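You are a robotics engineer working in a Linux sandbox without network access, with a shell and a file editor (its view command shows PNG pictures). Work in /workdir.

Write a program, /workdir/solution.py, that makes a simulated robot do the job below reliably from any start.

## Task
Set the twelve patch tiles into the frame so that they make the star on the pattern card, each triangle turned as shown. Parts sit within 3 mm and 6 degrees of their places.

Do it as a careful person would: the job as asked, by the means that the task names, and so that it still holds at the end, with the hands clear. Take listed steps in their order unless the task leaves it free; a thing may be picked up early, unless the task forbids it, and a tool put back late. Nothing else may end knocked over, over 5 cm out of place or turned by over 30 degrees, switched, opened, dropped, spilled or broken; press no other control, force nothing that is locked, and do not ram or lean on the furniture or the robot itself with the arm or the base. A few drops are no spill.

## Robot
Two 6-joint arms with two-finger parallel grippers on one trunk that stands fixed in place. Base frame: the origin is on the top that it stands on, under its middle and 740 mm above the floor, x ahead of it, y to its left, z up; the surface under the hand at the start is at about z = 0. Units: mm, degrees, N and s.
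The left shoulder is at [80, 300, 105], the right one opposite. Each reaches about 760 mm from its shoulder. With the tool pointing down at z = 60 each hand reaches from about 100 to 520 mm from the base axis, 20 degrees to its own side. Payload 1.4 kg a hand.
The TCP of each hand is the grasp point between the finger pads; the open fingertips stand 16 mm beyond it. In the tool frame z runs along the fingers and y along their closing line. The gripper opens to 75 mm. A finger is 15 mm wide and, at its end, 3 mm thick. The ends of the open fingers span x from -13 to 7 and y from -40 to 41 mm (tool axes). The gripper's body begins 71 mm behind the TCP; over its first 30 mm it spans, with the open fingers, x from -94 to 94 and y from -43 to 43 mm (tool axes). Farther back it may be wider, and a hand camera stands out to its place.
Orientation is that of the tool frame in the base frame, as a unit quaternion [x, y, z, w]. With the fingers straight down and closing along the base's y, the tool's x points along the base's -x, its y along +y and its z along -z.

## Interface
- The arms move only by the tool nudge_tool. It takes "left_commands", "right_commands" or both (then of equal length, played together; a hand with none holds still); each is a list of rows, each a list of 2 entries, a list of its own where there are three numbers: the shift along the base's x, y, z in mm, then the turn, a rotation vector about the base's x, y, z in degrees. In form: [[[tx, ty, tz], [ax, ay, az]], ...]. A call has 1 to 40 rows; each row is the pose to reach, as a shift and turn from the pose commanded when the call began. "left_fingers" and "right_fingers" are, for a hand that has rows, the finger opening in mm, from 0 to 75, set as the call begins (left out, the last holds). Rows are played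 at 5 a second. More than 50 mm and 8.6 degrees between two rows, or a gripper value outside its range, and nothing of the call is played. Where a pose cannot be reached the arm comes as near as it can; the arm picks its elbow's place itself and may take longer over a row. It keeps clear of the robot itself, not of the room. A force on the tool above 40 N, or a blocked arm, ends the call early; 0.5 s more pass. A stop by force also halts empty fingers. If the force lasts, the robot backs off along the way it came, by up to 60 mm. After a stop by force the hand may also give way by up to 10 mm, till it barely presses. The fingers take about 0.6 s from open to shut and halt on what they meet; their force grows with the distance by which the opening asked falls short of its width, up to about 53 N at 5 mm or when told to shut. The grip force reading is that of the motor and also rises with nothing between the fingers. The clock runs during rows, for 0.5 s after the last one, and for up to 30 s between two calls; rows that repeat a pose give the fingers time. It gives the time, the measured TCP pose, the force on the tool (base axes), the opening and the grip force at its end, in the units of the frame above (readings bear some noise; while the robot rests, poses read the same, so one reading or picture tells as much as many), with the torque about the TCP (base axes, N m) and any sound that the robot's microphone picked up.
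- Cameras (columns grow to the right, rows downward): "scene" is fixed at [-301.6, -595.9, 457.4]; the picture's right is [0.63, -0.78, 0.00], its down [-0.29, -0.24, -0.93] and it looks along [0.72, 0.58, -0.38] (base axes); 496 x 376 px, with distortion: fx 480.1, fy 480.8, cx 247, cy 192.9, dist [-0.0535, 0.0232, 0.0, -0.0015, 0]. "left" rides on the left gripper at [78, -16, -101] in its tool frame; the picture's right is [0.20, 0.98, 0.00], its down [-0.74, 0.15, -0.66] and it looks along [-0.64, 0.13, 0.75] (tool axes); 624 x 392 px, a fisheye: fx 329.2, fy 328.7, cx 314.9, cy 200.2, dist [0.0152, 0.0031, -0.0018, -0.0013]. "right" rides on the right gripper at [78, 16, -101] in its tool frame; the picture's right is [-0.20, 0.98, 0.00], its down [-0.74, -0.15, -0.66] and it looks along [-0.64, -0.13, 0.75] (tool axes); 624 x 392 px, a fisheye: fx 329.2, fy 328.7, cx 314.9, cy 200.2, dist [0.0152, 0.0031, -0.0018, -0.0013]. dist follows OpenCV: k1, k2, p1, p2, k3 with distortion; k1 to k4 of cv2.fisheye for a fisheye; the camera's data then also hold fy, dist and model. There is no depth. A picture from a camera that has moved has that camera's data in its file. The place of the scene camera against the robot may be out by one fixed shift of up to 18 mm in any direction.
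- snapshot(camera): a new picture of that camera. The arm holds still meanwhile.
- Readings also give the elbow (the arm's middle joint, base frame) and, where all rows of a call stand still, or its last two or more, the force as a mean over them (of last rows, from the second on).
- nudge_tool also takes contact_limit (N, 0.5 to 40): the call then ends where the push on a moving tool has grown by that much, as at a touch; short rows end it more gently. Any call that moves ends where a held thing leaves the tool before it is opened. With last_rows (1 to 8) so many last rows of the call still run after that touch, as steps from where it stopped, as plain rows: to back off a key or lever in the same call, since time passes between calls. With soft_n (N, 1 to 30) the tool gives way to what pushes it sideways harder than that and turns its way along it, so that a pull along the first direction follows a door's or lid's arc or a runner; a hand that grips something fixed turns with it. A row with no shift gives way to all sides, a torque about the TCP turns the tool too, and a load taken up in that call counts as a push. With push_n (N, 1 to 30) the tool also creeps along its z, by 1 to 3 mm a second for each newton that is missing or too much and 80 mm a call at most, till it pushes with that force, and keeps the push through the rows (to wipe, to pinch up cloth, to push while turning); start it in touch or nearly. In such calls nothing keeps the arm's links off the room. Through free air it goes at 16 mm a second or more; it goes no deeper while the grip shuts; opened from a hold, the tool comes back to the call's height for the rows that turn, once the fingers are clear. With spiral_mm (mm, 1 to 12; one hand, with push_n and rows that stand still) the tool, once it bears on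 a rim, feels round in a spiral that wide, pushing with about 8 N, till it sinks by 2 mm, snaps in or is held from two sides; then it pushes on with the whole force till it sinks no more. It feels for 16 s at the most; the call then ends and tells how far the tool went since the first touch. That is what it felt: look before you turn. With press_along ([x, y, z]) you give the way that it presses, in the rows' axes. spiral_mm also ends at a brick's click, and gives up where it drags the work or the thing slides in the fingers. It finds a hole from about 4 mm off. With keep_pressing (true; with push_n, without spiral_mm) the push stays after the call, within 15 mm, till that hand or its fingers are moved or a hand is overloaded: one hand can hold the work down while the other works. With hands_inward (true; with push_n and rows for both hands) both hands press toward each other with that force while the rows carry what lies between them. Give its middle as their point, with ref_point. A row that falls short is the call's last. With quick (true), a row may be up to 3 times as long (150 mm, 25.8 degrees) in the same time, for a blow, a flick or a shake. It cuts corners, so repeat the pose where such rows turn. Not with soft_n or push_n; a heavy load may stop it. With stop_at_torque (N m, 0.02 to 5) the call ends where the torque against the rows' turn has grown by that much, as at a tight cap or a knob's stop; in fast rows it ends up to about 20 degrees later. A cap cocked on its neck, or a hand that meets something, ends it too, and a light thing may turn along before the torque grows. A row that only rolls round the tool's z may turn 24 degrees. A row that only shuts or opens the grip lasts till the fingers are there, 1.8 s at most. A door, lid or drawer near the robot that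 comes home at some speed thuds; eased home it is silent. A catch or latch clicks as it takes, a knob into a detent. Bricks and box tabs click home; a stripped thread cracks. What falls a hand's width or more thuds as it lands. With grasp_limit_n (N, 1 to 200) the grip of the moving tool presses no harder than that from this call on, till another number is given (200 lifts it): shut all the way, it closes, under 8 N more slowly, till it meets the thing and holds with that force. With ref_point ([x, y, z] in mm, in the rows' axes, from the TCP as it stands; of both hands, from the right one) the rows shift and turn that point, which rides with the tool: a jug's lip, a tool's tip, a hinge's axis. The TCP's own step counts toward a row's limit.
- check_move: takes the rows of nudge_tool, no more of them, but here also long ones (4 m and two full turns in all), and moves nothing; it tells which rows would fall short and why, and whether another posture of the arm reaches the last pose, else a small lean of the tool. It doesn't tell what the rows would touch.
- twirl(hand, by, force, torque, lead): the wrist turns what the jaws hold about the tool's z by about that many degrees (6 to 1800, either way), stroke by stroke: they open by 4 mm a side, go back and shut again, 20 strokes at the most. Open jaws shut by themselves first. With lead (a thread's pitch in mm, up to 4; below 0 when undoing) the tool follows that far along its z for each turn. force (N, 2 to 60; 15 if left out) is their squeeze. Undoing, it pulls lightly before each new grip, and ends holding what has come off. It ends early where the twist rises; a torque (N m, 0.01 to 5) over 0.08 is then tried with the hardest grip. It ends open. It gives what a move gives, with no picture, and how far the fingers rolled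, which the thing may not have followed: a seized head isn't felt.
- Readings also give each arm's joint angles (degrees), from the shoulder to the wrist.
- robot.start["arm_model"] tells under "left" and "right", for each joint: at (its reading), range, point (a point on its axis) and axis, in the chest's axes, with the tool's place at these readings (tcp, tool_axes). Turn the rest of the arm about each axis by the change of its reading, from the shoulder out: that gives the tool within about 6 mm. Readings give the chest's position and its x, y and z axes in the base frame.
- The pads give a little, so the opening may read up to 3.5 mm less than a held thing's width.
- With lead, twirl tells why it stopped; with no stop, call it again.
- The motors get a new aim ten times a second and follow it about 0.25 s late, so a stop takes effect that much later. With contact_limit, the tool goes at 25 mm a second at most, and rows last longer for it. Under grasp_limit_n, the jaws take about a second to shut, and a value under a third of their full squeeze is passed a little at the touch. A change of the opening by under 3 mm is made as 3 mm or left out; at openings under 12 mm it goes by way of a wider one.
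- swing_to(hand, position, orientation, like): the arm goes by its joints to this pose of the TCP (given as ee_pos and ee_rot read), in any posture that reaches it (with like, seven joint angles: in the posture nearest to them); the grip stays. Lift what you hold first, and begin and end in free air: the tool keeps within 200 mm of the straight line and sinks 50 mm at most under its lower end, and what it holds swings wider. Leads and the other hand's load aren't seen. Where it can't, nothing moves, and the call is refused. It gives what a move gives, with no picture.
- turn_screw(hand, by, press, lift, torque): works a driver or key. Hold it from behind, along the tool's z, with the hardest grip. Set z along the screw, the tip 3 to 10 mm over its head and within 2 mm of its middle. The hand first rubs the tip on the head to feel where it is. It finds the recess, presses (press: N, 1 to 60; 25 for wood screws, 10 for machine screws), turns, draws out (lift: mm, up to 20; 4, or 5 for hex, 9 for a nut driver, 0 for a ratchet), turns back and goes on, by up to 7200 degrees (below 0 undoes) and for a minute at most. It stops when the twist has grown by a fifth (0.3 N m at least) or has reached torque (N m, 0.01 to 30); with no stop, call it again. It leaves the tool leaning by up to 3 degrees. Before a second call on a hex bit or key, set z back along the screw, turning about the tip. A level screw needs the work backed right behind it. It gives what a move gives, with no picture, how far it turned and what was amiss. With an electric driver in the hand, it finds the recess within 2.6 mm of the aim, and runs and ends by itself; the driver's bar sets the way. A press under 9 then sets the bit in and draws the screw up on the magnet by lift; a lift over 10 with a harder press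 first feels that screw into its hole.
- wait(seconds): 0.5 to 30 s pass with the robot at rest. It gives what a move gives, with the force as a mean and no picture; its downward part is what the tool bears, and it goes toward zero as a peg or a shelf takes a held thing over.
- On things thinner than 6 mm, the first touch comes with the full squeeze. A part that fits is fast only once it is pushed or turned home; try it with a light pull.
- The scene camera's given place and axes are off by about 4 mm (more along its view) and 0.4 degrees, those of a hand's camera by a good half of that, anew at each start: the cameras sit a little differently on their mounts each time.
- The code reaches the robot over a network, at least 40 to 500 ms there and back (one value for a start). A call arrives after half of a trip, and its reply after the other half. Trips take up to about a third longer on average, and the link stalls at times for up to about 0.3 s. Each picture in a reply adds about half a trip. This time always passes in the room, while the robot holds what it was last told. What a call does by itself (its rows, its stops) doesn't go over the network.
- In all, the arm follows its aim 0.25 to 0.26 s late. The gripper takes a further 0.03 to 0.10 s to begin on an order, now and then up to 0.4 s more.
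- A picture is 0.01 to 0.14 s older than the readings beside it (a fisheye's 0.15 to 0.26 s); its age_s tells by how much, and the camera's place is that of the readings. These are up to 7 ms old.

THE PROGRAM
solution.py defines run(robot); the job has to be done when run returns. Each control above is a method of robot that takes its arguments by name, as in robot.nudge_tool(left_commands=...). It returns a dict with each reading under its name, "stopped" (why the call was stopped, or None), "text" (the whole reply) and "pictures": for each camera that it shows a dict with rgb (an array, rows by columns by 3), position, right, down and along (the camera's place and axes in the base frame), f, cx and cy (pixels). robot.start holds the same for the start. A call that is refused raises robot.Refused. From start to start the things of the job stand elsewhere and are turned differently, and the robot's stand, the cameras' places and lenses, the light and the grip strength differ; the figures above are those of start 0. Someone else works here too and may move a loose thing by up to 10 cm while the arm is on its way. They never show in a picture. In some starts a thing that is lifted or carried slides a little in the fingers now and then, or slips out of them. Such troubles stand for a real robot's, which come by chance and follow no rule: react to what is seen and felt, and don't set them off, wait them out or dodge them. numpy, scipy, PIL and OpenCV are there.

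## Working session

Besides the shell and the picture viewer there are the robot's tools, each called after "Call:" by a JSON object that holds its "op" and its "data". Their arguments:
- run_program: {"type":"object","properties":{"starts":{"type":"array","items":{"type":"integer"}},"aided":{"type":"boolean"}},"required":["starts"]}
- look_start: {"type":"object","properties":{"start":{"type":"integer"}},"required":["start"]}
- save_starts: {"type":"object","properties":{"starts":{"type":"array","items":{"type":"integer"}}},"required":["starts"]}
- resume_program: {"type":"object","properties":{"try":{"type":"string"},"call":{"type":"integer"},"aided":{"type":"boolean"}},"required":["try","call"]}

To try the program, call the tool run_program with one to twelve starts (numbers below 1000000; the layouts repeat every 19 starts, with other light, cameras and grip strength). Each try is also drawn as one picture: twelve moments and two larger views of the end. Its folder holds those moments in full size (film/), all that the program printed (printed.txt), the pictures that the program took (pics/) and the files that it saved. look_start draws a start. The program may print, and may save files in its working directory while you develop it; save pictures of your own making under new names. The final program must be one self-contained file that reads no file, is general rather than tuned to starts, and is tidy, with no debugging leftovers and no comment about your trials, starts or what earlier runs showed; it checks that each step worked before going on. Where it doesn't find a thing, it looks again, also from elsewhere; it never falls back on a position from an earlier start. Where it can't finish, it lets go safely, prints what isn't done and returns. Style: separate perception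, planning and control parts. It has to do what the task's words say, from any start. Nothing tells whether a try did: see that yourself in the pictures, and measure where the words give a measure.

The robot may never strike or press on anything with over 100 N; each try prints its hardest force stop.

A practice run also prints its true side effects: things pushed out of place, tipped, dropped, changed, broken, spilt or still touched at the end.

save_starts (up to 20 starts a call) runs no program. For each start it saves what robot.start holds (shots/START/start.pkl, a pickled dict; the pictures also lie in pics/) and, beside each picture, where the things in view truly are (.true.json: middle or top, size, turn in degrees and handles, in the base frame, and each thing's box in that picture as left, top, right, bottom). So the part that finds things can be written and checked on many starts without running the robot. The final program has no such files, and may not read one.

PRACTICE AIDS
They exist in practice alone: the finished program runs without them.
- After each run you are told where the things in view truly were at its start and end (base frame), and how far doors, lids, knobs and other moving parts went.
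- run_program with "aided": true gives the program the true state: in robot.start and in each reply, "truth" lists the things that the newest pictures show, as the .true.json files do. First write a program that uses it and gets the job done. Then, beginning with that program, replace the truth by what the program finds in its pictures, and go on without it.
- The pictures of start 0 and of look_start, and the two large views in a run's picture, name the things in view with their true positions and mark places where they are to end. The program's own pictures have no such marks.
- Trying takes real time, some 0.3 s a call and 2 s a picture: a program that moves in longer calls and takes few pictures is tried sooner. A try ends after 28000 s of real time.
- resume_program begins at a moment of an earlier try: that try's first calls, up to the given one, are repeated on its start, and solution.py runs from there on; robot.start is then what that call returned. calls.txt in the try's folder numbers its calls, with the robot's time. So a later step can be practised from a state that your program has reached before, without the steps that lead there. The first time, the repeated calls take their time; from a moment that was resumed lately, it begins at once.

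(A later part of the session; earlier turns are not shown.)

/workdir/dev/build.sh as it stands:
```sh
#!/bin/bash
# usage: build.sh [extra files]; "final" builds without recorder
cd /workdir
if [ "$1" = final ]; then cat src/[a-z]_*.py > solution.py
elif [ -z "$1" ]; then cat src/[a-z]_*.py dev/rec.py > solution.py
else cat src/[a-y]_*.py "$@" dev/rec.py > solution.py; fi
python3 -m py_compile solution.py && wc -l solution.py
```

```bash
cd /workdir && cat src/j_plan.py src/m_hand.py
```

```text
# =============================================================================
# Planning
# =============================================================================

CARRY_Z = 52.0                      # nothing of the hand or its load goes lower on the way
HOVER = RIM - FLOOR + 5.0           # a tile is lined up so far above its seat, clear of the rim
GRASP_DEPTH = 9.5                   # of the fingertips below a tile's top
PITCHES = (0, 10, 18, 25, -15, -25)     # leans of the tool with which a tile may be held
OPENINGS = (66, 60, 54)
FINGER_ENDS = np.array([(x, y, FINGER_TIP) for x in (-13, 7) for y in (-36, 36)])
HAND_OUTLINE = np.array([*FINGER_ENDS,
                         *itertools.product((-94, -47, 0, 47, 94), (-43, 0, 43), (-71, -101)),  # the gripper's body
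                         *itertools.product((100,), (-40, 40), (-85, -125)),                    # the camera
                         *itertools.product((-70, 70), (-55, 55), (-190,))])                    # the wrist
CARD_ROOM = 35.0                    # kept from the card wherever that can be done


def grasp_pose(quarter, pitch):
    """The tool in the axes of a tile that it holds."""
    tool = pointing_down(0 * Z, 90 * quarter, pitch)
    tips = -Z * (GRASP_DEPTH - 10 * abs(np.sin(np.radians(pitch))))
    return tool.shifted(tips - tool.place([-2, 0, FINGER_TIP]))


GRASPS = [[grasp_pose(quarter, pitch) for pitch in PITCHES] for quarter in range(4)]


def lifted(tile):
    """A tile's pose when it has been raised to the carrying height."""
    return tile.shifted(Z * max(28.0, CARRY_Z + TILE_HEIGHT - tile.p[2]))


def approach(tile, grasp):
    """The tool pose from which the fingers go straight down their own length to a lying tile."""
    tool = tile @ grasp
    return tool.shifted(tool.R[:, 2] / tool.R[2, 2] * (lifted(tile).p[2] - tile.p[2]))


def box_distance(points, pose, size):
    """From points to a box whose top has this pose; negative inside."""
    half = np.array(size) / 2
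    out = np.abs(pose.local(points) + half * Z) - half
    return norm(np.maximum(out, 0)) + np.minimum(out.max(-1), 0)


@dataclass
class Move:
    """One hand takes a tile with a grasp and sets it into a pocket, or else on a spot of the board."""
    side: str
    tile: Tile
    grasp: Pose
    cell: tuple = None
    turns: int = 0
    spot: Pose = None


class Planner:
    """Chooses which tile goes where with which hand and grasp, and the ways there."""
    NO_WAY = 1e3
    DETOUR = 30.0       # the cost of setting a tile down to take it anew
    LEAST_BEND = 30.0   # of the elbow, so that some reach is to spare

    def __init__(self, world):
        self.world, self.calibration = world, world.calibration
        self.sides = list(self.calibration.kinematics)
        self.shunned = []

    def shun(self, tool, trouble=1):
        """A tool pose has given trouble; its cost grows steeply if it does so again."""
        self.shunned += [tool] * trouble

    def margins(self, side, tools):
        """How far the joints stay from their ends, and the elbow from being stretched."""
        joints = self.calibration.joints_for(side, tools)
        return np.fmin(self.calibration.kinematics[side].margin(joints), joints[:, 2] - self.LEAST_BEND)

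    def card_room(self, points):
        return self.world.card.clearance(points).min() if self.world.card else np.inf

    def finger_room(self, tool, tile, opening):
        """How far the open fingers stay from what lies around a tile."""
        points = tool.place([(x, sign * y, z) for x in (-14, -3, 8) for sign in (-1, 1)
                             for y in (TILE / 2 + 1, opening / 2 + 4.5) for z in (FINGER_TIP, 4, -10)])
        frame = self.world.frame
        others = [other.pose for other in self.world.tiles if other is not tile]
        others += [frame @ seated(cell) for cell in CORNERS]
        room = [box_distance(points, pose, (TILE, TILE, TILE_HEIGHT)).min() for pose in others
                if norm(pose.p - tool.p) < 110]
        if not over_frame(frame, tool.p):
            room.append(box_distance(points, frame.shifted(RIM * Z), (FRAME, FRAME, RIM)).min())
        return min(room, default=20.0)

    def opening_for(self, tool, tile):
        return next((width for width in OPENINGS if self.finger_room(tool, tile, width) > 3), OPENINGS[-1])

    def costs(self, pose, tile=None):
        """The cost of taking this tile from a pose, or else of setting one down there; by hand, quarter and pitch."""
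        grasps = [grasp for row in GRASPS for grasp in row]
        tools = [pose @ grasp for grasp in grasps]
        tools += [approach(pose, grasp) if tile else lifted(pose) @ grasp for grasp in grasps]
        shape = (2, 4, len(PITCHES))
        card_room = np.reshape([self.card_room(tool.place(HAND_OUTLINE)) for tool in tools], shape).min(0)
        common = np.where(card_room < 12, self.NO_WAY, (np.maximum(0, CARD_ROOM - card_room) / 8) ** 2)
        common += (np.array(PITCHES) / 14) ** 2
        for index, tool in zip(np.ndindex(shape[1:]), tools):
            if tile:
                room = self.finger_room(tool, tile, OPENINGS[-1])
                common[index] += self.NO_WAY if room < -1.5 else 1.5 * max(0.0, 4 - room) ** 2
            troubles = sum(norm(tool.p - bad.p) < 15 and norm(tool.minus(bad)[3:]) < 5 for bad in self.shunned)
            common[index] += 10 * troubles ** 3
        costs = []
        for side in self.sides:
            axis = self.calibration.kinematics[side].points[0]
            margin = self.margins(side, tools).reshape(shape).min(0)
            cameras = np.array([tool.place(self.calibration.mounts[side].p) for tool in tools])
            base_room = norm((cameras - axis)[:, :2]).reshape(shape).min(0)
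            across = -pose.p[1] * np.sign(axis[1])
            cost = common + 8 / np.maximum(margin, 1) + np.maximum(0, 110 - base_room) / 2 + max(0.0, across / 60)
            costs.append(np.where((margin < 3) | (base_room < 84) | (across > 200), self.NO_WAY, cost))
        return np.array(costs)

    def next_move(self, busy_side):
        """The next step of the cheapest way to fill the open cells with the known tiles, or None."""
        world = self.world
        over = {cell: world.tiles_over(cell) for cell in CELLS}
        pockets = {cell: self.costs(world.frame @ seated(cell)) for cell in CELLS}
        pockets = {(cell, turns): np.roll(pockets[cell], -turns, 1) for cell in CELLS for turns in range(4)}
        steps = []
        for colour in COLOURS:
            tiles = [tile for tile in world.tiles if tile.colour == colour]
            goals = [(cell, turns) for cell, (wanted, turns) in world.card.pattern.items() if wanted == colour]
            if not tiles:
                continue
            routes = [[self._route(tile, pick, goal, pockets, over) for goal in goals]
                      for tile, pick in ((tile, self.costs(tile.pose, tile)) for tile in tiles)]
            pairs = zip(*linear_sum_assignment([[cost for cost, _ in row] for row in routes]))
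            steps += [routes[i][j] for i, j in pairs]
        ready = [(cost, move) for cost, move in steps if move and all(t is move.tile for t in over[move.cell])]
        return max(ready, key=lambda step: self._urgency(*step, busy_side))[1] if ready else None

    def _route(self, tile, pick, goal, pockets, over):
        """The cost of bringing a tile to a goal, if need be by way of another seat, and the first step."""
        if tile.seat == goal:
            return -self.DETOUR, None
        stops = [stop for stop in pockets if stop[0] == goal[0] or all(t is tile for t in over[stop[0]])]
        cost, stop = (pick + pockets[goal]).min(), goal
        if cost > self.DETOUR:
            cost, stop = min((cost, goal), *(((pick + pockets[stop]).min() + (pockets[stop] + pockets[goal]).min()
                                              + self.DETOUR, stop) for stop in stops))
        if cost >= self.NO_WAY:
            return self.NO_WAY, None
        side, quarter, pitch = np.unravel_index((pick + pockets[stop]).argmin(), pick.shape)
        return cost, Move(self.sides[side], tile, GRASPS[quarter][pitch], *stop)

    def _urgency(self, cost, move, busy_side):
        """Tiles astray on the frame come first, then the busy hand's, the far pockets before the near."""
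        astray = over_frame(self.world.frame, move.tile.pose.p, 20) * (1000 + 10 * move.tile.pose.p[2])
        detour = self.world.card.pattern[move.cell] != (move.tile.colour, move.turns)
        return astray + 200 * detour + 100 * (move.side == busy_side) + 10 * move.cell[0] - cost

    def shifting_move(self):
        """A move that lays an awkward tile on a free spot, from where it is easier to take; or None.

        This needs no exact hold, so a leaning tile is grasped as if it stood more upright.
        """
        world = self.world
        spots = [world.frame.place([x, y, TILE_HEIGHT + 2]) for x in (-70, 0, 70) for y in (-290, -210, 210, 290)]
        spots = [spot for spot in spots if all(norm(spot - tile.pose.p) > 80 for tile in world.tiles)]
        least, move = self.NO_WAY, None
        for tile in (tile for tile in world.tiles if not world.is_home(tile)):
            righting = unit(np.cross(tile.pose.R[:, 2], Z)) * min(tile.pose.tilt, 10)
            upright = tile.pose.moved(np.r_[0 * Z, righting])
            pick = self.costs(upright, tile)
            for place in (Pose.level(spot, tile.pose.yaw) for spot in spots):
                costs = pick + self.costs(place)
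                if costs.min() < least:
                    least, (side, quarter, pitch) = costs.min(), np.unravel_index(costs.argmin(), costs.shape)
                    grasp = tile.pose.inverse() @ upright @ GRASPS[quarter][pitch]
                    move = Move(self.sides[side], tile, grasp, spot=place @ upright.inverse() @ tile.pose)
        return move

    def way(self, side, start, goal, load):
        """Tool poses from start to goal that keep above the tiles and before the card; None if out of reach."""
        corners = HAND_OUTLINE if load is None else np.vstack([HAND_OUTLINE, load.place(TILE_CORNERS)])
        floor = max([CARRY_Z - 1] + [tile.pose.place(TILE_CORNERS)[:, 2].max() + 8 for tile in self.world.tiles])

        def cleared(tool):
            tool = tool.shifted(Z * max(0.0, floor - tool.place(corners)[:, 2].min()))
            room = self.card_room(tool.place(corners))
            return tool.shifted(-X * max(0.0, CARD_ROOM - room) / np.cos(np.radians(CARD_LEAN)))

        first, last = self.calibration.joints[side], self.calibration.joints_for(side, [goal])[0]
        if self.calibration.kinematics[side].margin(last) < 0.5:
            return None
        count = int(np.abs(last - first).max() / 4) + 1
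        joints = first + np.linspace(0, 1, count + 1)[1:-1, None] * (last - first)
        return [cleared(tool) for tool in [start] + self.calibration.poses_at(side, joints)] + [goal]

    def outlook(self, side, position, yaw, pitch=0):
        """A tool pose for a look: as asked, or leaning outward or lower as the arm needs it."""
        tools = [pointing_down(np.array(position) - sink * Z, yaw, pitch + lean)
                 for sink, lean in ((0, 0), (0, 8), (20, 0), (20, 8), (0, 16), (20, 16), (20, 24))]
        for tool, margin in zip(tools, self.margins(side, tools)):
            if margin > 2 and self.card_room(tool.place(HAND_OUTLINE)) > CARD_ROOM:
                return tool
        return None


# =============================================================================
# Control: one hand
# =============================================================================

def read_tool(reply, side):
    return Pose(reply[side + "_ee_pos"], Rotation.from_quat(reply[side + "_ee_rot"]).as_matrix())


def read_mount(start, side):
    """A hand's camera in the axes of its tool."""
    picture = start["pictures"][side]
    axes = np.array([picture["right"], picture["down"], picture["along"]]).T
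    return read_tool(start, side).inverse() @ Pose(picture["position"], turn(turn_vector(axes)))


def between(first, last, step, angle=7.0):
    """Poses from `first` (left out) to `last`, no further apart than a step and an angle."""
    twist = last.minus(first)
    count = max(1, int(np.ceil(max(norm(twist[:3]) / step, norm(twist[3:]) / angle))))
    return [first.moved(twist * (i + 1) / count) for i in range(count)]


class Hand:
    """Moves one hand. Poses are true ones unless they are called readings or commands."""
    MOST_ROWS = 40
    GRIP_FORCE = 25

    def __init__(self, robot, side, calibration):
        self.robot, self.side, self.calibration = robot, side, calibration
        self.arm = calibration.kinematics[side]
        self.sign = np.sign(self.arm.points[0, 1])
        self.held = None        # the tile in the fingers, in the tool's axes
        self._note(robot.start)
        self.command = self.reading

    def _note(self, reply):
        self.reading = read_tool(reply, self.side)
        self.opening = reply[self.side + "_gripper_width"]
        self.calibration.follow(self.side, np.array(reply[self.side + "_joint angles"])[self.arm.used])

    @property
    def pose(self):
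        return self.calibration.true_tool(self.side, self.reading)

    @property
    def camera(self):
        return self.calibration.camera(self.side, self.reading)

    @property
    def grips_tile(self):
        return TILE - 5 < self.opening < TILE + 2.5

    def look(self):
        picture = self.robot.snapshot(camera=self.side)["pictures"][self.side]
        return View(picture, self.calibration.mount(self.side), self.opening)

    def _rows(self, commands):
        """Shifts and turns from the last command; the turns run on smoothly past half a turn."""
        rows, last = [], np.zeros(3)
        for pose in commands:
            shift, spin = pose.minus(self.command).reshape(2, 3)
            last = min(spin, spin - 360 * unit(spin), key=lambda option: norm(option - last))
            rows.append([shift.tolist(), last.tolist()])
        return {self.side + "_commands": rows}

    def _commands(self, poses, step):
        """Commands that lead through the poses along straight lines; None if one can't be reached."""
        joints = self.calibration.joints_for(self.side, poses)
        if np.isnan(joints).any():
            return None
        commands = [self.command]
        for q in joints:
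            commands += between(commands[-1], self.arm.pose(q), step)
        return commands[1:]

    def _play(self, commands, fingers=None, **options):
        """False if the hand was stopped or fell short."""
        if fingers is not None:
            options[self.side + "_fingers"] = float(fingers)
        for first in range(0, len(commands), self.MOST_ROWS):
            part = commands[first:first + self.MOST_ROWS]
            reply = self.robot.nudge_tool(**self._rows(part), **options)
            self._note(reply)
            if reply["stopped"] or "out of reach" in reply["text"]:
                self.command = self.reading
                return False
            self.command = part[-1]
        return True

    def can_follow(self, poses):
        """Whether the robot finds these poses in reach and clear of its own body."""
        commands = self._commands(poses, 400)
        return commands is not None and "fall short" not in self.robot.check_move(**self._rows(commands[-40:]))["text"]

    def move(self, poses, step=35.0, fingers=None, touching=False):
        """Moves through the poses. In free air the next move is reckoned from where this one ends."""
        commands = self._commands(poses, step)
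        arrived = commands is not None and self._play(commands + commands[-1:], fingers)
        if not touching:
            self.command = self.reading
        return arrived

    def shut(self):
        self._play([self.command], 0, grasp_limit_n=self.GRIP_FORCE)

    def open(self, width):
        self._play([self.command] * 2, width)
        self.held = None
```

```bash
cd /workdir && cat src/z_job.py dev/rec.py dev/e6.py
```

```text
# =============================================================================
# The job
# =============================================================================

class Job:
    """Looks, plans and carries tile after tile until the frame shows the card's pattern."""
    MOST_MOVES = 45
    RELEASE = 53        # opening that frees a tile between its neighbours

    def __init__(self, robot):
        sides = ("left", "right")
        calibration = Calibration({side: Kinematics(robot.start, side) for side in sides},
                                  {side: read_mount(robot.start, side) for side in sides})
        self.hands = {side: Hand(robot, side, calibration) for side in sides}
        self.world = World(calibration)
        self.planner = Planner(self.world)
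        self.busy = None    # the hand that is away from its rest

    # ---- moving about ----

    def make_way_for(self, hand):
        if self.busy not in (None, hand):
            self.rest(self.busy)
        self.busy = hand

    def travel(self, hand, goal, fingers=None):
        """Brings a hand to a pose through free air; true if it got there with what it holds."""
        self.make_way_for(hand)
        for _ in range(3):
            way = goal and self.planner.way(hand.side, hand.pose, goal, hand.held and hand.held.pose)
            if way is None:
                return False
            hand.move(way, fingers=fingers)
            if hand.held and not hand.grips_tile:
                return False
            miss = hand.pose.minus(goal)
            if norm(miss[:3]) < 6 and norm(miss[3:]) < 4:
                return True
        return False

    def rest(self, hand):
        self.travel(hand, self.planner.outlook(hand.side, [280, hand.sign * 350, 115], hand.sign * 10))
        self.busy = None

    def look(self, hand):
        sight = self.world.update(hand.look(), hand.side, hand.reading, hand.held)
        if sight.held:
            hand.held.pose = sight.held
        return sight

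    def look_from(self, hand, position, yaw, pitch=0):
        """Looks from a place, with shut fingers as they hide less; None if the hand can't get there."""
        if self.travel(hand, self.planner.outlook(hand.side, position, yaw, pitch), fingers=0):
            return self.look(hand)
        return None

    # ---- finding things ----

    def find_frame(self, hand):
        """Looks till the frame has been seen from two places, which also tells where the hand truly is."""
        seen = 0
        for x, y, yaw in ((250, 150, -30), (320, 140, -80), (220, 100, -10), (300, 220, -50), (200, 170, -70)):
            sight = self.look_from(hand, [x, hand.sign * y, 125], hand.sign * yaw)
            seen += bool(sight and sight.shows_frame)
            if seen == 2:
                break
        return seen > 0

    def read_card(self, hand):
        """Looks at the card past the fingers; a partial reading tells where to aim next."""
        block = self.world.frame.p * [1, 1, 0] + [260, -50, 135]
        for x, y, aside in ((260, 180, 30), (260, 180, 30), (230, 120, -33), (300, 220, 22), (240, 100, 40)):
            position = np.array([x, hand.sign * y, 150])
            way = block - position + 120 * X
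            yaw = np.degrees(np.arctan2(way[1], way[0])) + hand.sign * aside
            if self.travel(hand, self.planner.outlook(hand.side, position, yaw, 40), fingers=0):
                card = read_card(hand.look(), hand.camera, block)
                if card and card.complete:
                    self.world.card = card
                    return
                block = card.pose.p if card else block

    def survey(self, hand, thorough=False):
        """Looks over the hand's side of the table till no tile is missing."""
        usual = [(240, -20, -20, -60), (240, -10, -10, 0), (290, -10, -20, 60), (290, 20, -20, 60), (240, 30, -20, 60)]
        further = [(240, -70, 0, 60), (340, -50, -10, -60), (380, -40, -10, -60), (160, 20, -20, 0),
                   (340, 30, -20, 60), (380, 10, -20, 60), (420, 20, -10, 60)]
        for radius, bearing, pitch, roll in further + usual if thorough else usual:
            if self.world.tiles_missing():
                position = hand.arm.points[0] * [1, 1, 0] + turn(hand.sign * bearing * Z) @ [radius, 0, 115]
                self.look_from(hand, position, hand.sign * (bearing + roll), pitch)

    def hands_in_turn(self):
        return sorted(self.hands.values(), key=lambda hand: hand is not self.busy)

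    def inspect(self):
        """Looks afresh at every tile in the frame; true if all of them sit as the card shows."""
        for tile in self.world.tiles:
            tile.doubt = np.inf
        for x, y, yaw in ((-50, 45, -10), (40, 45, -10), (-40, 10, -50), (50, 70, -60)):
            for hand in self.hands_in_turn():
                unsure = [tile for tile in self.world.tiles if tile.seat and tile.doubt > 2]
                if any(hand.sign * self.world.frame.local(tile.pose.p)[1] > 0 for tile in unsure):
                    self.look_from(hand, self.world.frame.place([x, hand.sign * y, 85]), hand.sign * yaw)
        return not self.world.open_cells()

    # ---- carrying a tile ----

    def sight_tile(self, hand, tile, within):
        """Looks, and gives the tile as it lies now if that is about where it was."""
        tile.doubt = np.inf
        near = [seen for seen in self.look(hand).tiles if seen.colour == tile.colour
                and norm(seen.pose.p - tile.pose.p) < within and abs(seen.pose.minus(tile.pose)[5]) < 15]
        return near[0] if near else None

    def pick(self, hand, move):
        """Takes the move's tile and lifts it; gives the pose at which it lay, or None."""
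        tool = move.tile.pose @ move.grasp
        if not self.travel(hand, approach(move.tile.pose, move.grasp), self.planner.opening_for(tool, move.tile)):
            self.planner.shun(tool, 3)
            return None
        tile = self.sight_tile(hand, move.tile, 25)
        if tile is None:
            self.planner.shun(tool)
        if tile is None or (self.world.is_home(tile) and not self.world.is_home(move.tile)):
            return None
        tool, above = tile.pose @ move.grasp, approach(tile.pose, move.grasp)
        opening = self.planner.opening_for(tool, tile)
        if abs(opening - hand.opening) > 3:
            hand.open(opening)
        near = tool.shifted(-18 * tool.R[:, 2])
        if hand.move([near, near, tool], step=10) and self.close_on(hand, tile, move.grasp):
            self.world.tiles = [other for other in self.world.tiles if norm(other.pose.p - tile.pose.p) > 15]
            out_of_pocket = [tool.shifted(HOVER * Z)] if over_frame(self.world.frame, tile.pose.p) else []
            hand.move(out_of_pocket + [above], step=12)
            return tile.pose
        self.planner.shun(tool)
        hand.open(opening)
        hand.move([above], step=12)
        self.look(hand)
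        return None

    def close_on(self, hand, tile, grasp):
        """Shuts the fingers, once they are seen to stand on either side of the tile."""
        tile = self.sight_tile(hand, tile, 12) or tile
        miss = hand.pose.minus(tile.pose @ grasp)
        if norm(miss[:3]) > 8:
            return False
        if abs(miss[2]) > 1.5 or norm(miss[:2]) > 4:
            hand.move([tile.pose @ grasp])
        hand.shut()
        if hand.grips_tile:
            lay = hand.pose.inverse() @ tile.pose
            hand.held = Tile(tile.colour, Pose(lay.p * [1, 0, 1], grasp.R.T))
        return hand.grips_tile

    def off_seat(self, hand, cell, turns):
        """The twist by which the held tile is away from its seat."""
        return (hand.pose @ hand.held.pose).minus(self.world.frame @ seated(cell, turns))

    def over_seat(self, hand, cell, turns, shift):
        """The tool pose that holds the tile so far from its seat."""
        return (self.world.frame @ seated(cell, turns)).shifted(shift) @ hand.held.pose.inverse()

    def bring_over(self, hand, cell, turns):
        """Carries the held tile to above its pocket; true once the pocket is seen there, and empty."""
        for rise in (0, 0, 25, 50):
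            above = lifted(self.world.frame @ seated(cell, turns)).shifted(rise * Z)
            if not self.travel(hand, above @ hand.held.pose.inverse()):
                return False
            if self.look(hand).shows_frame and norm(self.off_seat(hand, cell, turns)[:2]) < 8:
                return not self.world.tiles_over(cell)
        return False

    def line_up(self, hand, cell, turns, aim):
        """Brings the held tile just over its pocket; true once it is seen to be there."""
        for attempt in range(5):
            if not (hand.move([self.over_seat(hand, cell, turns, aim + HOVER * Z)], step=10) and hand.grips_tile):
                return False
            sight = self.look(hand)
            miss = self.off_seat(hand, cell, turns)
            near = norm(miss[:2] - aim[:2]) < 1.4 + 0.3 * attempt and abs(miss[2] - HOVER) < 3 and norm(miss[3:]) < 1.5
            if near and (sight.shows_frame and sight.held or attempt > 1):
                return True
        return False

    def insert(self, hand, cell, turns):
        """Sets the held tile into a pocket; true once it is seen to lie flat in it.

        If it lands on the rim, the next aim makes up for the way in which it has strayed.
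        """
        aim = np.zeros(3)
        for _ in range(5):
            if not (self.bring_over(hand, cell, turns) and self.line_up(hand, cell, turns, aim)):
                return False
            hand.move([self.over_seat(hand, cell, turns, aim - 0.5 * Z)], step=3, touching=True)
            self.world.calibration.loosen_frame(0.5, 0.15)
            if not hand.grips_tile:
                return False
            self.look(hand)
            miss = self.off_seat(hand, cell, turns)
            if miss[2] < RIM - FLOOR - 2.5 and norm(miss[:2]) < 3 and norm(miss[3:]) < 4:
                return True
            aim[:2] = np.clip(0.6 * (aim[:2] - miss[:2]), -1.5, 1.5)
        return False

    def lay_down(self, hand, place):
        if self.travel(hand, lifted(place) @ hand.held.pose.inverse()):
            hand.move([place @ hand.held.pose.inverse()], step=10, touching=True)

    def let_go(self, hand):
        """Opens the fingers, rises and looks what has become of the tile."""
        hand.open(self.RELEASE)
        hand.move([hand.pose.shifted(Z * max(0.0, CARRY_Z + 22 - hand.pose.p[2]))], step=12)
        self.look(hand)

    def choose_move(self):
        """The planner's best move whose grasp the robot can take without meeting itself, or None."""
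        for _ in range(60):
            move = self.planner.next_move(self.busy and self.busy.side) or self.planner.shifting_move()
            if move is None:
                break
            hand, tool = self.hands[move.side], move.tile.pose @ move.grasp
            self.make_way_for(hand)
            way = self.planner.way(hand.side, hand.pose, approach(move.tile.pose, move.grasp), None)
            if way and hand.can_follow(way + [tool]):
                return move
            self.planner.shun(tool, 4)
        return None

    def carry(self, move):
        hand = self.hands[move.side]
        place = self.pick(hand, move)
        if place is None:
            return
        if move.spot and hand.grips_tile:
            self.lay_down(hand, move.spot)
        elif hand.grips_tile and not self.insert(hand, move.cell, move.turns) and hand.grips_tile:
            self.planner.shun(self.world.frame @ seated(move.cell, move.turns) @ move.grasp)
            self.lay_down(hand, place)
        self.let_go(hand)

    # ---- the whole ----

    def prepare(self):
        for hand in self.hands.values():
            self.find_frame(hand)
            if self.world.frame_known and not self.world.card:
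                self.read_card(hand)
            if self.world.card:
                self.survey(hand)

    def work(self):
        """Does the job; gives None, or what isn't done."""
        for _ in range(2):
            if not self.world.card:
                self.prepare()
        if not self.world.card:
            return "no tile is set: " + ("the card can't be read" if self.world.frame_known else "no frame was found")
        missing, stuck = 0, 0
        for _ in range(self.MOST_MOVES):
            if self.world.tiles_missing() > missing:
                for hand in self.hands_in_turn():
                    self.survey(hand, thorough=True)
            missing = self.world.tiles_missing()
            if not self.world.open_cells() and self.inspect():
                return None
            move = self.choose_move()
            if move:
                self.carry(move)
            elif stuck < 2:
                stuck, missing = stuck + 1, 0
                self.planner.shunned.clear()
                for hand in self.hands_in_turn():
                    self.find_frame(hand)
            else:
                break
        cells = ", ".join(f"row {4 - i} column {4 - j}" for i, j in self.world.open_cells())
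        return f"no right tile sits in {cells}" if cells else None

    def finish(self):
        """Leaves the hands empty and clear of the work."""
        for hand in self.hands_in_turn():
            if hand.held:
                hand.move([hand.pose.shifted(-Z * max(0.0, hand.pose.p[2] - 45))], step=8, touching=True)
                self.let_go(hand)
        if self.busy:
            self.rest(self.busy)


def run(robot):
    job = Job(robot)
    try:
        undone = job.work()
    except robot.Refused as refusal:
        undone = f"the robot refused a call: {refusal}"
    job.finish()
    print(f"Not done: {undone}." if undone else "All twelve tiles sit in the frame as the card shows.")


# ---- development recorder ----
import pickle as _pickle, traceback as _tb
np.set_printoptions(suppress=True,linewidth=200,precision=2)
def _slim(o):
    if not o.get('pictures'):return o
    return {**o,'pictures':{c:{k:v for k,v in p.items() if k!='rgb'} for c,p in o['pictures'].items()}}
class _Rec:
    def __init__(s,robot):
        s._r=robot;s.start=robot.start;s.Refused=robot.Refused;s.log=[('start',{},_slim(robot.start))];s.last=robot.start
    def __getattr__(s,n):
        f=getattr(s._r,n)
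        def g(**k):
            try:o=f(**k)
            except s.Refused as e:
                s.log.append((n,k,{'refused':str(e)}));print('REFUSED',n,e);raise
            s.log.append((n,k,_slim(o)));s.last=o if 'left_contact_force' in o else s.last
            if o.get('stopped') or (n=='nudge_tool' and 'out of reach' in o['text']):print('  [call %d]'%(len(s.log)-1),str(o.get('stopped'))[:90],[l[-100:] for l in o['text'].split('\n') if 'reach' in l])
            return o
        return g
_run=run
def run(robot):
    global REC
    REC=r=_Rec(robot)
    try:_run(r)
    except Exception:print(_tb.format_exc())
    finally:_pickle.dump(r.log,open('log.pkl','wb'))


# experiment: now and then the tile is let fall over or beside the frame
_bring_over = Job.bring_over
_rng = None
def _dropping(self, hand, cell, turns):
    global _rng, _left
    if _rng is None:
        _rng, _left = np.random.default_rng(int(abs(self.world.frame.p[0]) * 100) % 1000), 6
    if _left and _rng.random() < 0.45:
        _left -= 1
        seat = self.world.frame @ seated(cell, turns)
        shift = np.r_[_rng.uniform(-60, 30), hand.sign * _rng.uniform(-30, 90), _rng.uniform(0, 15)]
        goal = lifted(seat).moved(np.r_[shift, 0, 0, _rng.uniform(-25, 25)])
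        if self.travel(hand, goal @ hand.held.pose.inverse()):
            hand._play([hand.command] * 2, 60)
            hand._play([hand.command] * 3, 0)
            print('DROP at call', len(REC.log) - 1, self.world.frame.local(goal.p))
            return False
    return _bring_over(self, hand, cell, turns)
Job.bring_over = _dropping
```

```bash
cd /workdir && export OMP_NUM_THREADS=1 OPENBLAS_NUM_THREADS=1 && dev/build.sh && cat dev/t33.py && ls runs
```

```text
1615 solution.py
"""tile fits against the truth of an aided run: t33.py RUN [known]"""
import sys,time,collections;sys.path.insert(0,'/workdir/dev')
from load import *
run=int(sys.argv[1]);known=len(sys.argv)>3;out=collections.defaultdict(list);T=0;N=0
for s in sys.argv[2].split(','):
    log=pickle.load(open('/workdir/runs/%03d_start%s/log.pkl'%(run,s),'rb'))
    F=[t for _,_,o in log for t in o.get('truth') or [] if t['name']=='patch frame'][0];FT=Pose.level([*F['centre'][:2],8],0)
    for l in looks(run,s):
        if not l['card'] or l['held']:continue
        truth=[t for t in log[l['i']][2]['truth'] if 'tile' in t['name']]
        if not any(t['tilt']>5 for t in truth) and l['i']%3:continue
        v=view_of(l);t0=time.time();found=find_tiles(v,l['camera'],l['wframe'],l['card'],l['tiles_before'] if known else []);T+=time.time()-t0;N+=1
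        for f in found:
            p=FT@l['wframe'].inverse()@f.pose;c=p.place(-9.5*Z)
            t=min(truth,key=lambda t:norm(np.array(t['centre'])-c),default=None);d=c-t['centre'] if t else c
            if norm(d)>30:out['false'].append(1);print('false',l['name'],f.colour,c,round(p.tilt));continue
            k='steep' if t['tilt']>25 else 'lean' if t['tilt']>5 else 'flat'
            out[k].append((norm(d),abs(p.tilt-t['tilt'])))
            if k=='steep':print(l['name'],f.colour,d,'tilt %.0f/%d doubt %.1f'%(p.tilt,t['tilt'],f.doubt))
for k,v in out.items():print(k,len(v),np.percentile(v,[50,90,99],axis=0).T.round(1).tolist())
print('s/picture',T/N)
002_start1
003_start0
004_start0
005_start0
006_start0
006_start1
006_start2
006_start3
006_start4
006_start5
007_start0
007_start3
008_start3
008_start6
008_start7
008_start8
009_start7
010_start7
011_start10
011_start11
011_start12
011_start13
011_start14
011_start9
012_start13
012_start15
012_start16
012_start17
012_start18
012_start19
013_start20
013_start21
013_start23
013_start25
013_start32
013_start34
014_start0
014_start3
014_start5
014_start8
```

Call:
{"op": "run_program", "data": {"starts": [22,24,26,27,28,29,30,31]}}

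```text
start 22: the program ran to its end; ended at 472 s after 259 calls; force stops 0; side effects: none; picture: runs/015_start22/film.png
truly, at the start (base frame, mm): red patch tile middle [435.0, -249.0, 18.0], turned 115.0 degrees; blue patch tile middle [437.0, -396.0, 18.0], turned 132.0 degrees; blue patch tile middle [380.0, 125.0, 18.0], turned -179.0 degrees; red patch tile middle [442.0, 297.0, 18.0], turned 78.0 degrees; blue patch tile middle [282.0, 294.0, 18.0], turned 58.0 degrees; blue patch tile middle [306.0, -353.0, 18.0], turned 155.0 degrees; red patch tile middle [364.0, 240.0, 18.0], turned -105.0 degrees; blue patch tile middle [352.0, -446.0, 18.0], turned 27.0 degrees; blue patch tile middle [233.0, -389.0, 18.0], turned -68.0 degrees; red patch tile middle [170.0, -238.0, 18.0], turned -97.0 degrees; blue patch tile middle [202.0, 267.0, 18.0], turned -8.0 degrees; label feeder middle [281.0, 260.0, -84.0], turned -90.0 degrees; patch frame middle [295.0, -70.0, 23.0], turned -90.0 degrees; purple work board middle [295.0, -70.0, 4.0], turned -90.0 degrees; star pattern card middle [582.0, -38.0, 133.0], turned -91.0 degrees
truly, at the end (base frame, mm): red patch tile middle [325.0, -100.0, 28.0], turned 0.0 degrees; blue patch tile middle [385.0, -41.0, 28.0], turned -90.0 degrees; blue patch tile middle [325.0, 20.0, 28.0], turned 90.0 degrees; red patch tile middle [325.0, -40.0, 28.0], turned 90.0 degrees; blue patch tile middle [205.0, -40.0, 28.0], turned 180.0 degrees; blue patch tile middle [265.0, -160.0, 28.0], turned -90.0 degrees; red patch tile middle [265.0, -40.0, 28.0], turned -180.0 degrees; blue patch tile middle [325.0, -160.0, 28.0], turned 180.0 degrees; blue patch tile middle [385.0, -100.0, 28.0],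 turned 0.0 degrees; red patch tile middle [265.0, -100.0, 28.0], turned -90.0 degrees; blue patch tile middle [265.0, 20.0, 28.0], turned 0.0 degrees; blue patch tile middle [205.0, -100.0, 28.0], turned 90.0 degrees; label feeder middle [281.0, 260.0, -84.0], turned -90.0 degrees; patch frame middle [295.0, -70.0, 23.0], turned -90.0 degrees; purple work board middle [295.0, -70.0, 4.0], turned -90.0 degrees; star pattern card middle [582.0, -38.0, 133.0], turned -91.0 degrees
All twelve tiles sit in the frame as the card shows.

start 24: the program ran to its end; ended at 517 s after 250 calls; force stops 0; side effects: none; picture: runs/015_start24/film.png
truly, at the start (base frame, mm): red patch tile middle [478.0, -257.0, 18.0], turned 29.0 degrees; blue patch tile middle [497.0, -389.0, 18.0], turned -124.0 degrees; blue patch tile middle [449.0, 107.0, 18.0], turned -94.0 degrees; red patch tile middle [261.0, 295.0, 18.0], turned 34.0 degrees; blue patch tile middle [250.0, 125.0, 18.0], turned -91.0 degrees; blue patch tile middle [391.0, -444.0, 18.0], turned 71.0 degrees; red patch tile middle [380.0, 234.0, 18.0], turned 23.0 degrees; blue patch tile middle [241.0, -281.0, 18.0], turned -38.0 degrees; blue patch tile middle [225.0, -420.0, 18.0], turned -61.0 degrees; red patch tile middle [361.0, -329.0, 18.0], turned 15.0 degrees; blue patch tile middle [319.0, 109.0, 18.0], turned -69.0 degrees; blue patch tile middle [268.0, 211.0, 18.0], turned -174.0 degrees; label feeder middle [331.0, 260.0, -84.0], turned -90.0 degrees; patch frame middle [345.0, -70.0, 23.0], turned -90.0 degrees; purple work board middle [345.0, -70.0, 4.0], turned -90.0 degrees; star pattern card middle [641.0, -94.0, 133.0], turned -90.0 degrees
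truly, at the end (base frame, mm): red patch tile middle [315.0, -100.0, 28.0], turned -90.0 degrees; blue patch tile middle [435.0, -40.0, 28.0], turned -90.0 degrees; blue patch tile middle [255.0, -40.0, 28.0], turned 180.0 degrees; red patch tile middle [315.0, -40.0, 28.0], turned 180.0 degrees; blue patch tile middle [315.0, 20.0, 28.0], turned 0.0 degrees; blue patch tile middle [374.0, -160.0, 28.0], turned -180.0 degrees; red patch tile middle [375.0, -40.0, 28.0], turned 90.0 degrees; blue patch tile middle [435.0, -100.0, 28.0], turned 0.0 degrees; blue patch tile middle [315.0, -160.0, 28.0], turned -90.0 degrees; red patch tile middle [375.0, -100.0, 28.0], turned 0.0 degrees; blue patch tile middle [255.0, -100.0, 28.0], turned 90.0 degrees; blue patch tile middle [375.0, 20.0, 28.0], turned 90.0 degrees; label feeder middle [331.0, 260.0, -84.0], turned -90.0 degrees; patch frame middle [345.0, -70.0, 23.0], turned -90.0 degrees; purple work board middle [345.0, -70.0, 4.0], turned -90.0 degrees; grooved post middle [371.0, 304.0, -278.0], turned -82.0 degrees
All twelve tiles sit in the frame as the card shows.

start 26: the program ran to its end; ended at 469 s after 246 calls; force stops 0; side effects: none; picture: runs/015_start26/film.png
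truly, at the start (base frame, mm): red patch tile middle [404.0, -210.0, 18.0], turned 46.0 degrees; blue patch tile middle [428.0, -299.0, 18.0], turned -68.0 degrees; blue patch tile middle [350.0, 153.0, 18.0], turned -173.0 degrees; red patch tile middle [208.0, 355.0, 18.0], turned 99.0 degrees; blue patch tile middle [224.0, 180.0, 18.0], turned 99.0 degrees; blue patch tile middle [324.0, -296.0, 18.0], turned 113.0 degrees; red patch tile middle [452.0, 293.0, 17.0], turned 124.0 degrees; blue patch tile middle [231.0, -396.0, 18.0], turned -113.0 degrees; red patch tile middle [383.0, -384.0, 18.0], turned 174.0 degrees; blue patch tile middle [372.0, 304.0, 18.0], turned 13.0 degrees; blue patch tile middle [281.0, 280.0, 18.0], turned 35.0 degrees; label feeder middle [281.0, 310.0, -84.0], turned -90.0 degrees; patch frame middle [295.0, -20.0, 23.0], turned -90.0 degrees; purple work board middle [295.0, -20.0, 4.0], turned -90.0 degrees; star pattern card middle [594.0, 3.0, 133.0], turned -83.0 degrees; grooved post middle [406.0, 356.0, -278.0], turned -95.0 degrees
truly, at the end (base frame, mm): red patch tile middle [325.0, -50.0, 28.0], turned 0.0 degrees; blue patch tile middle [385.0, -50.0, 28.0], turned 0.0 degrees; blue patch tile middle [385.0, 10.0, 28.0], turned -90.0 degrees; red patch tile middle [265.0, 10.0, 28.0], turned -180.0 degrees; blue patch tile middle [205.0, 9.0, 28.0], turned -180.0 degrees; blue patch tile middle [325.0, -110.0, 28.0], turned -180.0 degrees; red patch tile middle [325.0, 10.0, 28.0], turned 90.0 degrees; blue patch tile middle [265.0, -110.0, 28.0], turned -90.0 degrees; blue patch tile middle [205.0, -50.0, 28.0], turned 90.0 degrees; red patch tile middle [265.0, -50.0, 28.0], turned -89.0 degrees; blue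 patch tile middle [325.0, 69.0, 28.0], turned 90.0 degrees; blue patch tile middle [265.0, 70.0, 28.0], turned -1.0 degrees; label feeder middle [281.0, 310.0, -84.0], turned -90.0 degrees; patch frame middle [295.0, -20.0, 23.0], turned -90.0 degrees; purple work board middle [295.0, -20.0, 4.0], turned -90.0 degrees; grooved post middle [321.0, 354.0, -278.0], turned -82.0 degrees
All twelve tiles sit in the frame as the card shows.

start 27: the program ran to its end; ended at 433 s after 262 calls; force stops 0; side effects: none; picture: runs/015_start27/film.png
truly, at the start (base frame, mm): red patch tile middle [467.0, -227.0, 18.0], turned -101.0 degrees; blue patch tile middle [463.0, -367.0, 18.0], turned -49.0 degrees; blue patch tile middle [442.0, 194.0, 18.0], turned -11.0 degrees; red patch tile middle [260.0, 324.0, 18.0], turned 98.0 degrees; blue patch tile middle [280.0, 253.0, 18.0], turned 107.0 degrees; blue patch tile middle [300.0, -235.0, 18.0], turned -162.0 degrees; red patch tile middle [341.0, 345.0, 18.0], turned 78.0 degrees; blue patch tile middle [363.0, -379.0, 18.0], turned 162.0 degrees; blue patch tile middle [247.0, -376.0, 18.0], turned 61.0 degrees; red patch tile middle [218.0, -283.0, 18.0], turned -156.0 degrees; blue patch tile middle [340.0, 175.0, 18.0], turned -173.0 degrees; blue patch tile middle [445.0, 359.0, 18.0], turned 11.0 degrees; patch frame middle [345.0, -20.0, 23.0], turned -90.0 degrees; purple work board middle [345.0, -20.0, 4.0], turned -90.0 degrees; star pattern card middle [640.0, -32.0, 133.0], turned -90.0 degrees
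truly, at the end (base frame, mm): red patch tile middle [375.0, -50.0, 28.0], turned 0.0 degrees; blue patch tile middle [435.0, -50.0, 28.0], turned 0.0 degrees; blue patch tile middle [255.0, 10.0, 28.0], turned -180.0 degrees; red patch tile middle [315.0, 10.0, 28.0], turned -180.0 degrees; blue patch tile middle [375.0, 70.0, 28.0], turned 90.0 degrees; blue patch tile middle [375.0, -110.0, 28.0], turned 180.0 degrees; red patch tile middle [375.0, 10.0, 28.0], turned 90.0 degrees; blue patch tile middle [315.0, -110.0, 28.0], turned -89.0 degrees; blue patch tile middle [255.0, -50.0, 28.0], turned 90.0 degrees; red patch tile middle [315.0, -50.0, 28.0], turned -90.0 degrees; blue patch tile middle [435.0, 10.0, 28.0], turned -90.0 degrees; blue patch tile middle [315.0, 70.0, 28.0], turned 0.0 degrees; patch frame middle [345.0, -20.0, 23.0], turned -90.0 degrees; purple work board middle [345.0, -20.0, 4.0], turned -90.0 degrees
All twelve tiles sit in the frame as the card shows.

start 28: the program ran to its end; ended at 609 s after 309 calls; force stops 0; side effects: none; picture: runs/015_start28/film.png
truly, at the start (base frame, mm): red patch tile middle [384.0, -195.0, 18.0], turned -56.0 degrees; blue patch tile middle [373.0, -281.0, 18.0], turned 111.0 degrees; blue patch tile middle [424.0, 154.0, 18.0], turned 26.0 degrees; red patch tile middle [213.0, 329.0, 18.0], turned -37.0 degrees; blue patch tile middle [165.0, 192.0, 18.0], turned -25.0 degrees; blue patch tile middle [453.0, -278.0, 17.0], turned -173.0 degrees; red patch tile middle [461.0, 295.0, 15.0], turned -126.0 degrees; blue patch tile middle [274.0, -370.0, 18.0], turned -78.0 degrees; blue patch tile middle [194.0, -355.0, 18.0], turned 91.0 degrees; red patch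 tile middle [212.0, -213.0, 18.0], turned 69.0 degrees; blue patch tile middle [340.0, 343.0, 18.0], turned 73.0 degrees; blue patch tile middle [283.0, 175.0, 18.0], turned 108.0 degrees; patch frame middle [295.0, -20.0, 23.0], turned -90.0 degrees; purple work board middle [295.0, -20.0, 4.0], turned -90.0 degrees; star pattern card middle [582.0, -23.0, 133.0], turned -91.0 degrees
truly, at the end (base frame, mm): red patch tile middle [325.0, -50.0, 28.0], turned 0.0 degrees; blue patch tile middle [325.0, -110.0, 28.0], turned 180.0 degrees; blue patch tile middle [385.0, 10.0, 28.0], turned -90.0 degrees; red patch tile middle [265.0, 10.0, 28.0], turned 180.0 degrees; blue patch tile middle [325.0, 70.0, 28.0], turned 90.0 degrees; blue patch tile middle [265.0, -110.0, 28.0], turned -90.0 degrees; red patch tile middle [265.0, -50.0, 28.0], turned -90.0 degrees; blue patch tile middle [385.0, -50.0, 28.0], turned 0.0 degrees; blue patch tile middle [205.0, -50.0, 28.0], turned 90.0 degrees; red patch tile middle [325.0, 10.0, 28.0], turned 90.0 degrees; blue patch tile middle [265.0, 70.0, 28.0], turned 0.0 degrees; blue patch tile middle [205.0, 10.0, 28.0], turned -179.0 degrees; patch frame middle [295.0, -20.0, 23.0], turned -90.0 degrees; purple work board middle [295.0, -20.0, 4.0], turned -90.0 degrees; star pattern card middle [583.0, -23.0, 133.0], turned -91.0 degrees
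All twelve tiles sit in the frame as the card shows.

start 29: the program ran to its end; ended at 640 s after 321 calls; force stops 0; side effects: none; picture: runs/015_start29/film.png
truly, at the start (base frame, mm): red patch tile middle [467.0, -223.0, 18.0], turned -9.0 degrees; blue patch tile middle [370.0, -293.0, 18.0], turned 150.0 degrees; blue patch tile middle [441.0, 151.0, 18.0], turned 97.0 degrees; red patch tile middle [401.0, 362.0, 18.0], turned 104.0 degrees; blue patch tile middle [186.0, 195.0, 17.0], turned 25.0 degrees; blue patch tile middle [179.0, -218.0, 15.0], turned 25.0 degrees; red patch tile middle [284.0, 330.0, 18.0], turned 79.0 degrees; blue patch tile middle [348.0, -211.0, 18.0], turned -180.0 degrees; blue patch tile middle [209.0, -370.0, 18.0], turned 81.0 degrees; red patch tile middle [324.0, -388.0, 18.0], turned -83.0 degrees; blue patch tile middle [463.0, 287.0, 18.0], turned 23.0 degrees; blue patch tile middle [322.0, 194.0, 18.0], turned 39.0 degrees; label feeder middle [331.0, 310.0, -84.0], turned -90.0 degrees; patch frame middle [345.0, -20.0, 23.0], turned -90.0 degrees; purple work board middle [345.0, -20.0, 4.0], turned -90.0 degrees; star pattern card middle [631.0, 70.0, 133.0], turned -93.0 degrees
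truly, at the end (base frame, mm): red patch tile middle [375.0, -51.0, 28.0], turned 0.0 degrees; blue patch tile middle [255.0, -50.0, 28.0], turned 90.0 degrees; blue patch tile middle [255.0, 10.0, 28.0], turned -180.0 degrees; red patch tile middle [315.0, 9.0, 28.0], turned -180.0 degrees; blue patch tile middle [315.0, 70.0, 28.0], turned -1.0 degrees; blue patch tile middle [434.0, -51.0, 28.0], turned 0.0 degrees; red patch tile middle [375.0, 10.0, 28.0], turned 90.0 degrees; blue patch tile middle [375.0, -110.0, 28.0], turned 179.0 degrees; blue patch tile middle [315.0, -110.0, 28.0], turned -90.0 degrees; red patch tile middle [315.0, -50.0, 28.0], turned -90.0 degrees; blue patch tile middle [435.0, 10.0, 28.0], turned -90.0 degrees; blue patch tile middle [375.0, 70.0, 28.0], turned 90.0 degrees; label feeder middle [331.0, 310.0, -84.0], turned -90.0 degrees; patch frame middle [345.0, -20.0, 23.0], turned -90.0 degrees; purple work board middle [345.0, -20.0, 4.0], turned -90.0 degrees; grooved post middle [371.0, 354.0, -278.0], turned -82.0 degrees
  [call 124] None [" as the arm can: row 6 (row 6: the arm would meet the robot's body; short by 5.0 mm and 0.0 degrees)"]
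All twelve tiles sit in the frame as the card shows.

start 30: the program ran to its end; ended at 495 s after 253 calls; force stops 0; side effects: none; picture: runs/015_start30/film.png
truly, at the start (base frame, mm): red patch tile middle [430.0, -265.0, 18.0], turned -83.0 degrees; blue patch tile middle [309.0, -252.0, 18.0], turned 168.0 degrees; blue patch tile middle [486.0, 105.0, 18.0], turned 13.0 degrees; red patch tile middle [250.0, 213.0, 18.0], turned -4.0 degrees; blue patch tile middle [458.0, -438.0, 18.0], turned 52.0 degrees; red patch tile middle [411.0, 255.0, 18.0], turned -108.0 degrees; blue patch tile middle [233.0, -282.0, 18.0], turned 139.0 degrees; blue patch tile middle [186.0, -393.0, 17.0], turned -35.0 degrees; red patch tile middle [343.0, -397.0, 18.0], turned 72.0 degrees; blue patch tile middle [494.0, 300.0, 18.0], turned 70.0 degrees; blue patch tile middle [323.0, 259.0, 18.0], turned 128.0 degrees; label feeder middle [331.0, 260.0, -84.0], turned -90.0 degrees; patch frame middle [345.0, -70.0, 23.0], turned -90.0 degrees; purple work board middle [345.0, -70.0, 4.0], turned -90.0 degrees; star pattern card middle [640.0, -67.0, 133.0], turned -91.0 degrees; grooved post middle [371.0, 304.0, -278.0], turned -82.0 degrees
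truly, at the end (base frame, mm): red patch tile middle [315.0, -100.0, 28.0], turned -90.0 degrees; blue patch tile middle [255.0, -100.0, 28.0], turned 90.0 degrees; blue patch tile middle [315.0, 20.0, 28.0], turned 0.0 degrees; red patch tile middle [375.0, -40.0, 28.0], turned 90.0 degrees; blue patch tile middle [435.0, -40.0, 28.0], turned -90.0 degrees; blue patch tile middle [315.0, -160.0, 28.0], turned -90.0 degrees; red patch tile middle [315.0, -40.0, 28.0], turned -179.0 degrees; blue patch tile middle [375.0, -160.0, 28.0], turned -180.0 degrees; blue patch tile middle [435.0, -100.0, 28.0], turned 0.0 degrees; red patch tile middle [375.0, -100.0, 28.0], turned 0.0 degrees; blue patch tile middle [375.0, 20.0, 28.0], turned 90.0 degrees; blue patch tile middle [255.0, -40.0, 28.0], turned -180.0 degrees; label feeder middle [331.0, 260.0, -84.0], turned -90.0 degrees; patch frame middle [345.0, -70.0, 23.0], turned -90.0 degrees; purple work board middle [345.0, -70.0, 4.0], turned -90.0 degrees; grooved post middle [371.0, 304.0, -278.0], turned -82.0 degrees
All twelve tiles sit in the frame as the card shows.

start 31: the program ran to its end; ended at 496 s after 261 calls; force stops 0; side effects: none; picture: runs/015_start31/film.png
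truly, at the start (base frame, mm): red patch tile middle [467.0, -151.0, 18.0], turned -72.0 degrees; blue patch tile middle [408.0, -320.0, 18.0], turned -143.0 degrees; blue patch tile middle [430.0, 225.0, 18.0], turned -179.0 degrees; red patch tile middle [258.0, 347.0, 18.0], turned 123.0 degrees; blue patch tile middle [209.0, 212.0, 18.0], turned 81.0 degrees; blue patch tile middle [216.0, -228.0, 18.0], turned -173.0 degrees; red patch tile middle [449.0, 293.0, 18.0], turned -29.0 degrees; blue patch tile middle [315.0, -192.0, 18.0], turned -82.0 degrees; blue patch tile middle [211.0, -334.0, 18.0], turned 174.0 degrees; red patch tile middle [330.0, -288.0, 18.0], turned -140.0 degrees; blue patch tile middle [340.0, 225.0, 18.0], turned -173.0 degrees; blue patch tile middle [390.0, 377.0, 18.0], turned -136.0 degrees; teal work board middle [300.0, -315.0, -118.0], turned -90.0 degrees; patch frame middle [345.0, 30.0, 23.0], turned -90.0 degrees; purple work board middle [345.0, 30.0, 4.0], turned -90.0 degrees; star pattern card middle [629.0, 8.0, 133.0], turned -93.0 degrees
truly, at the end (base frame, mm): red patch tile middle [375.0, 0.0, 28.0], turned 0.0 degrees; blue patch tile middle [435.0, 0.0, 28.0], turned 0.0 degrees; blue patch tile middle [315.0, 120.0, 28.0], turned 0.0 degrees; red patch tile middle [375.0, 60.0, 28.0], turned 90.0 degrees; blue patch tile middle [375.0, 120.0, 28.0], turned 90.0 degrees; blue patch tile middle [255.0, 0.0, 28.0], turned 89.0 degrees; red patch tile middle [315.0, 60.0, 28.0], turned -180.0 degrees; blue patch tile middle [315.0, -60.0, 28.0], turned -90.0 degrees; blue patch tile middle [375.0, -60.0, 28.0], turned -180.0 degrees; red patch tile middle [315.0, 0.0, 28.0], turned -90.0 degrees; blue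 patch tile middle [255.0, 60.0, 28.0], turned -180.0 degrees; blue patch tile middle [435.0, 60.0, 28.0], turned -90.0 degrees; teal work board middle [300.0, -315.0, -118.0], turned -90.0 degrees; patch frame middle [345.0, 30.0, 23.0], turned -90.0 degrees; purple work board middle [345.0, 30.0, 4.0], turned -90.0 degrees
All twelve tiles sit in the frame as the card shows.
```

```bash
cd /workdir && ls runs/015_start22 && cat runs/015_start29/printed.txt && export OMP_NUM_THREADS=1 OPENBLAS_NUM_THREADS=1 && cat dev/all.sh && timeout 560 dev/all.sh 15 2>&1 | tail -20
```

```text
calls.txt
film
film.png
log.pkl
pics
printed.txt
solution.py
  [call 124] None [" as the arm can: row 6 (row 6: the arm would meet the robot's body; short by 5.0 mm and 0.0 degrees)"]
All twelve tiles sit in the frame as the card shows.
#!/bin/bash
# all.sh RUN : traces every start of a run, two at a time
cd /workdir; export OMP_NUM_THREADS=1 OPENBLAS_NUM_THREADS=1
ls -d runs/$(printf %03d $1)_start* | sed 's/.*start//' | xargs -P2 -I{} python3 dev/dump.py $1 {} >/dev/null
```

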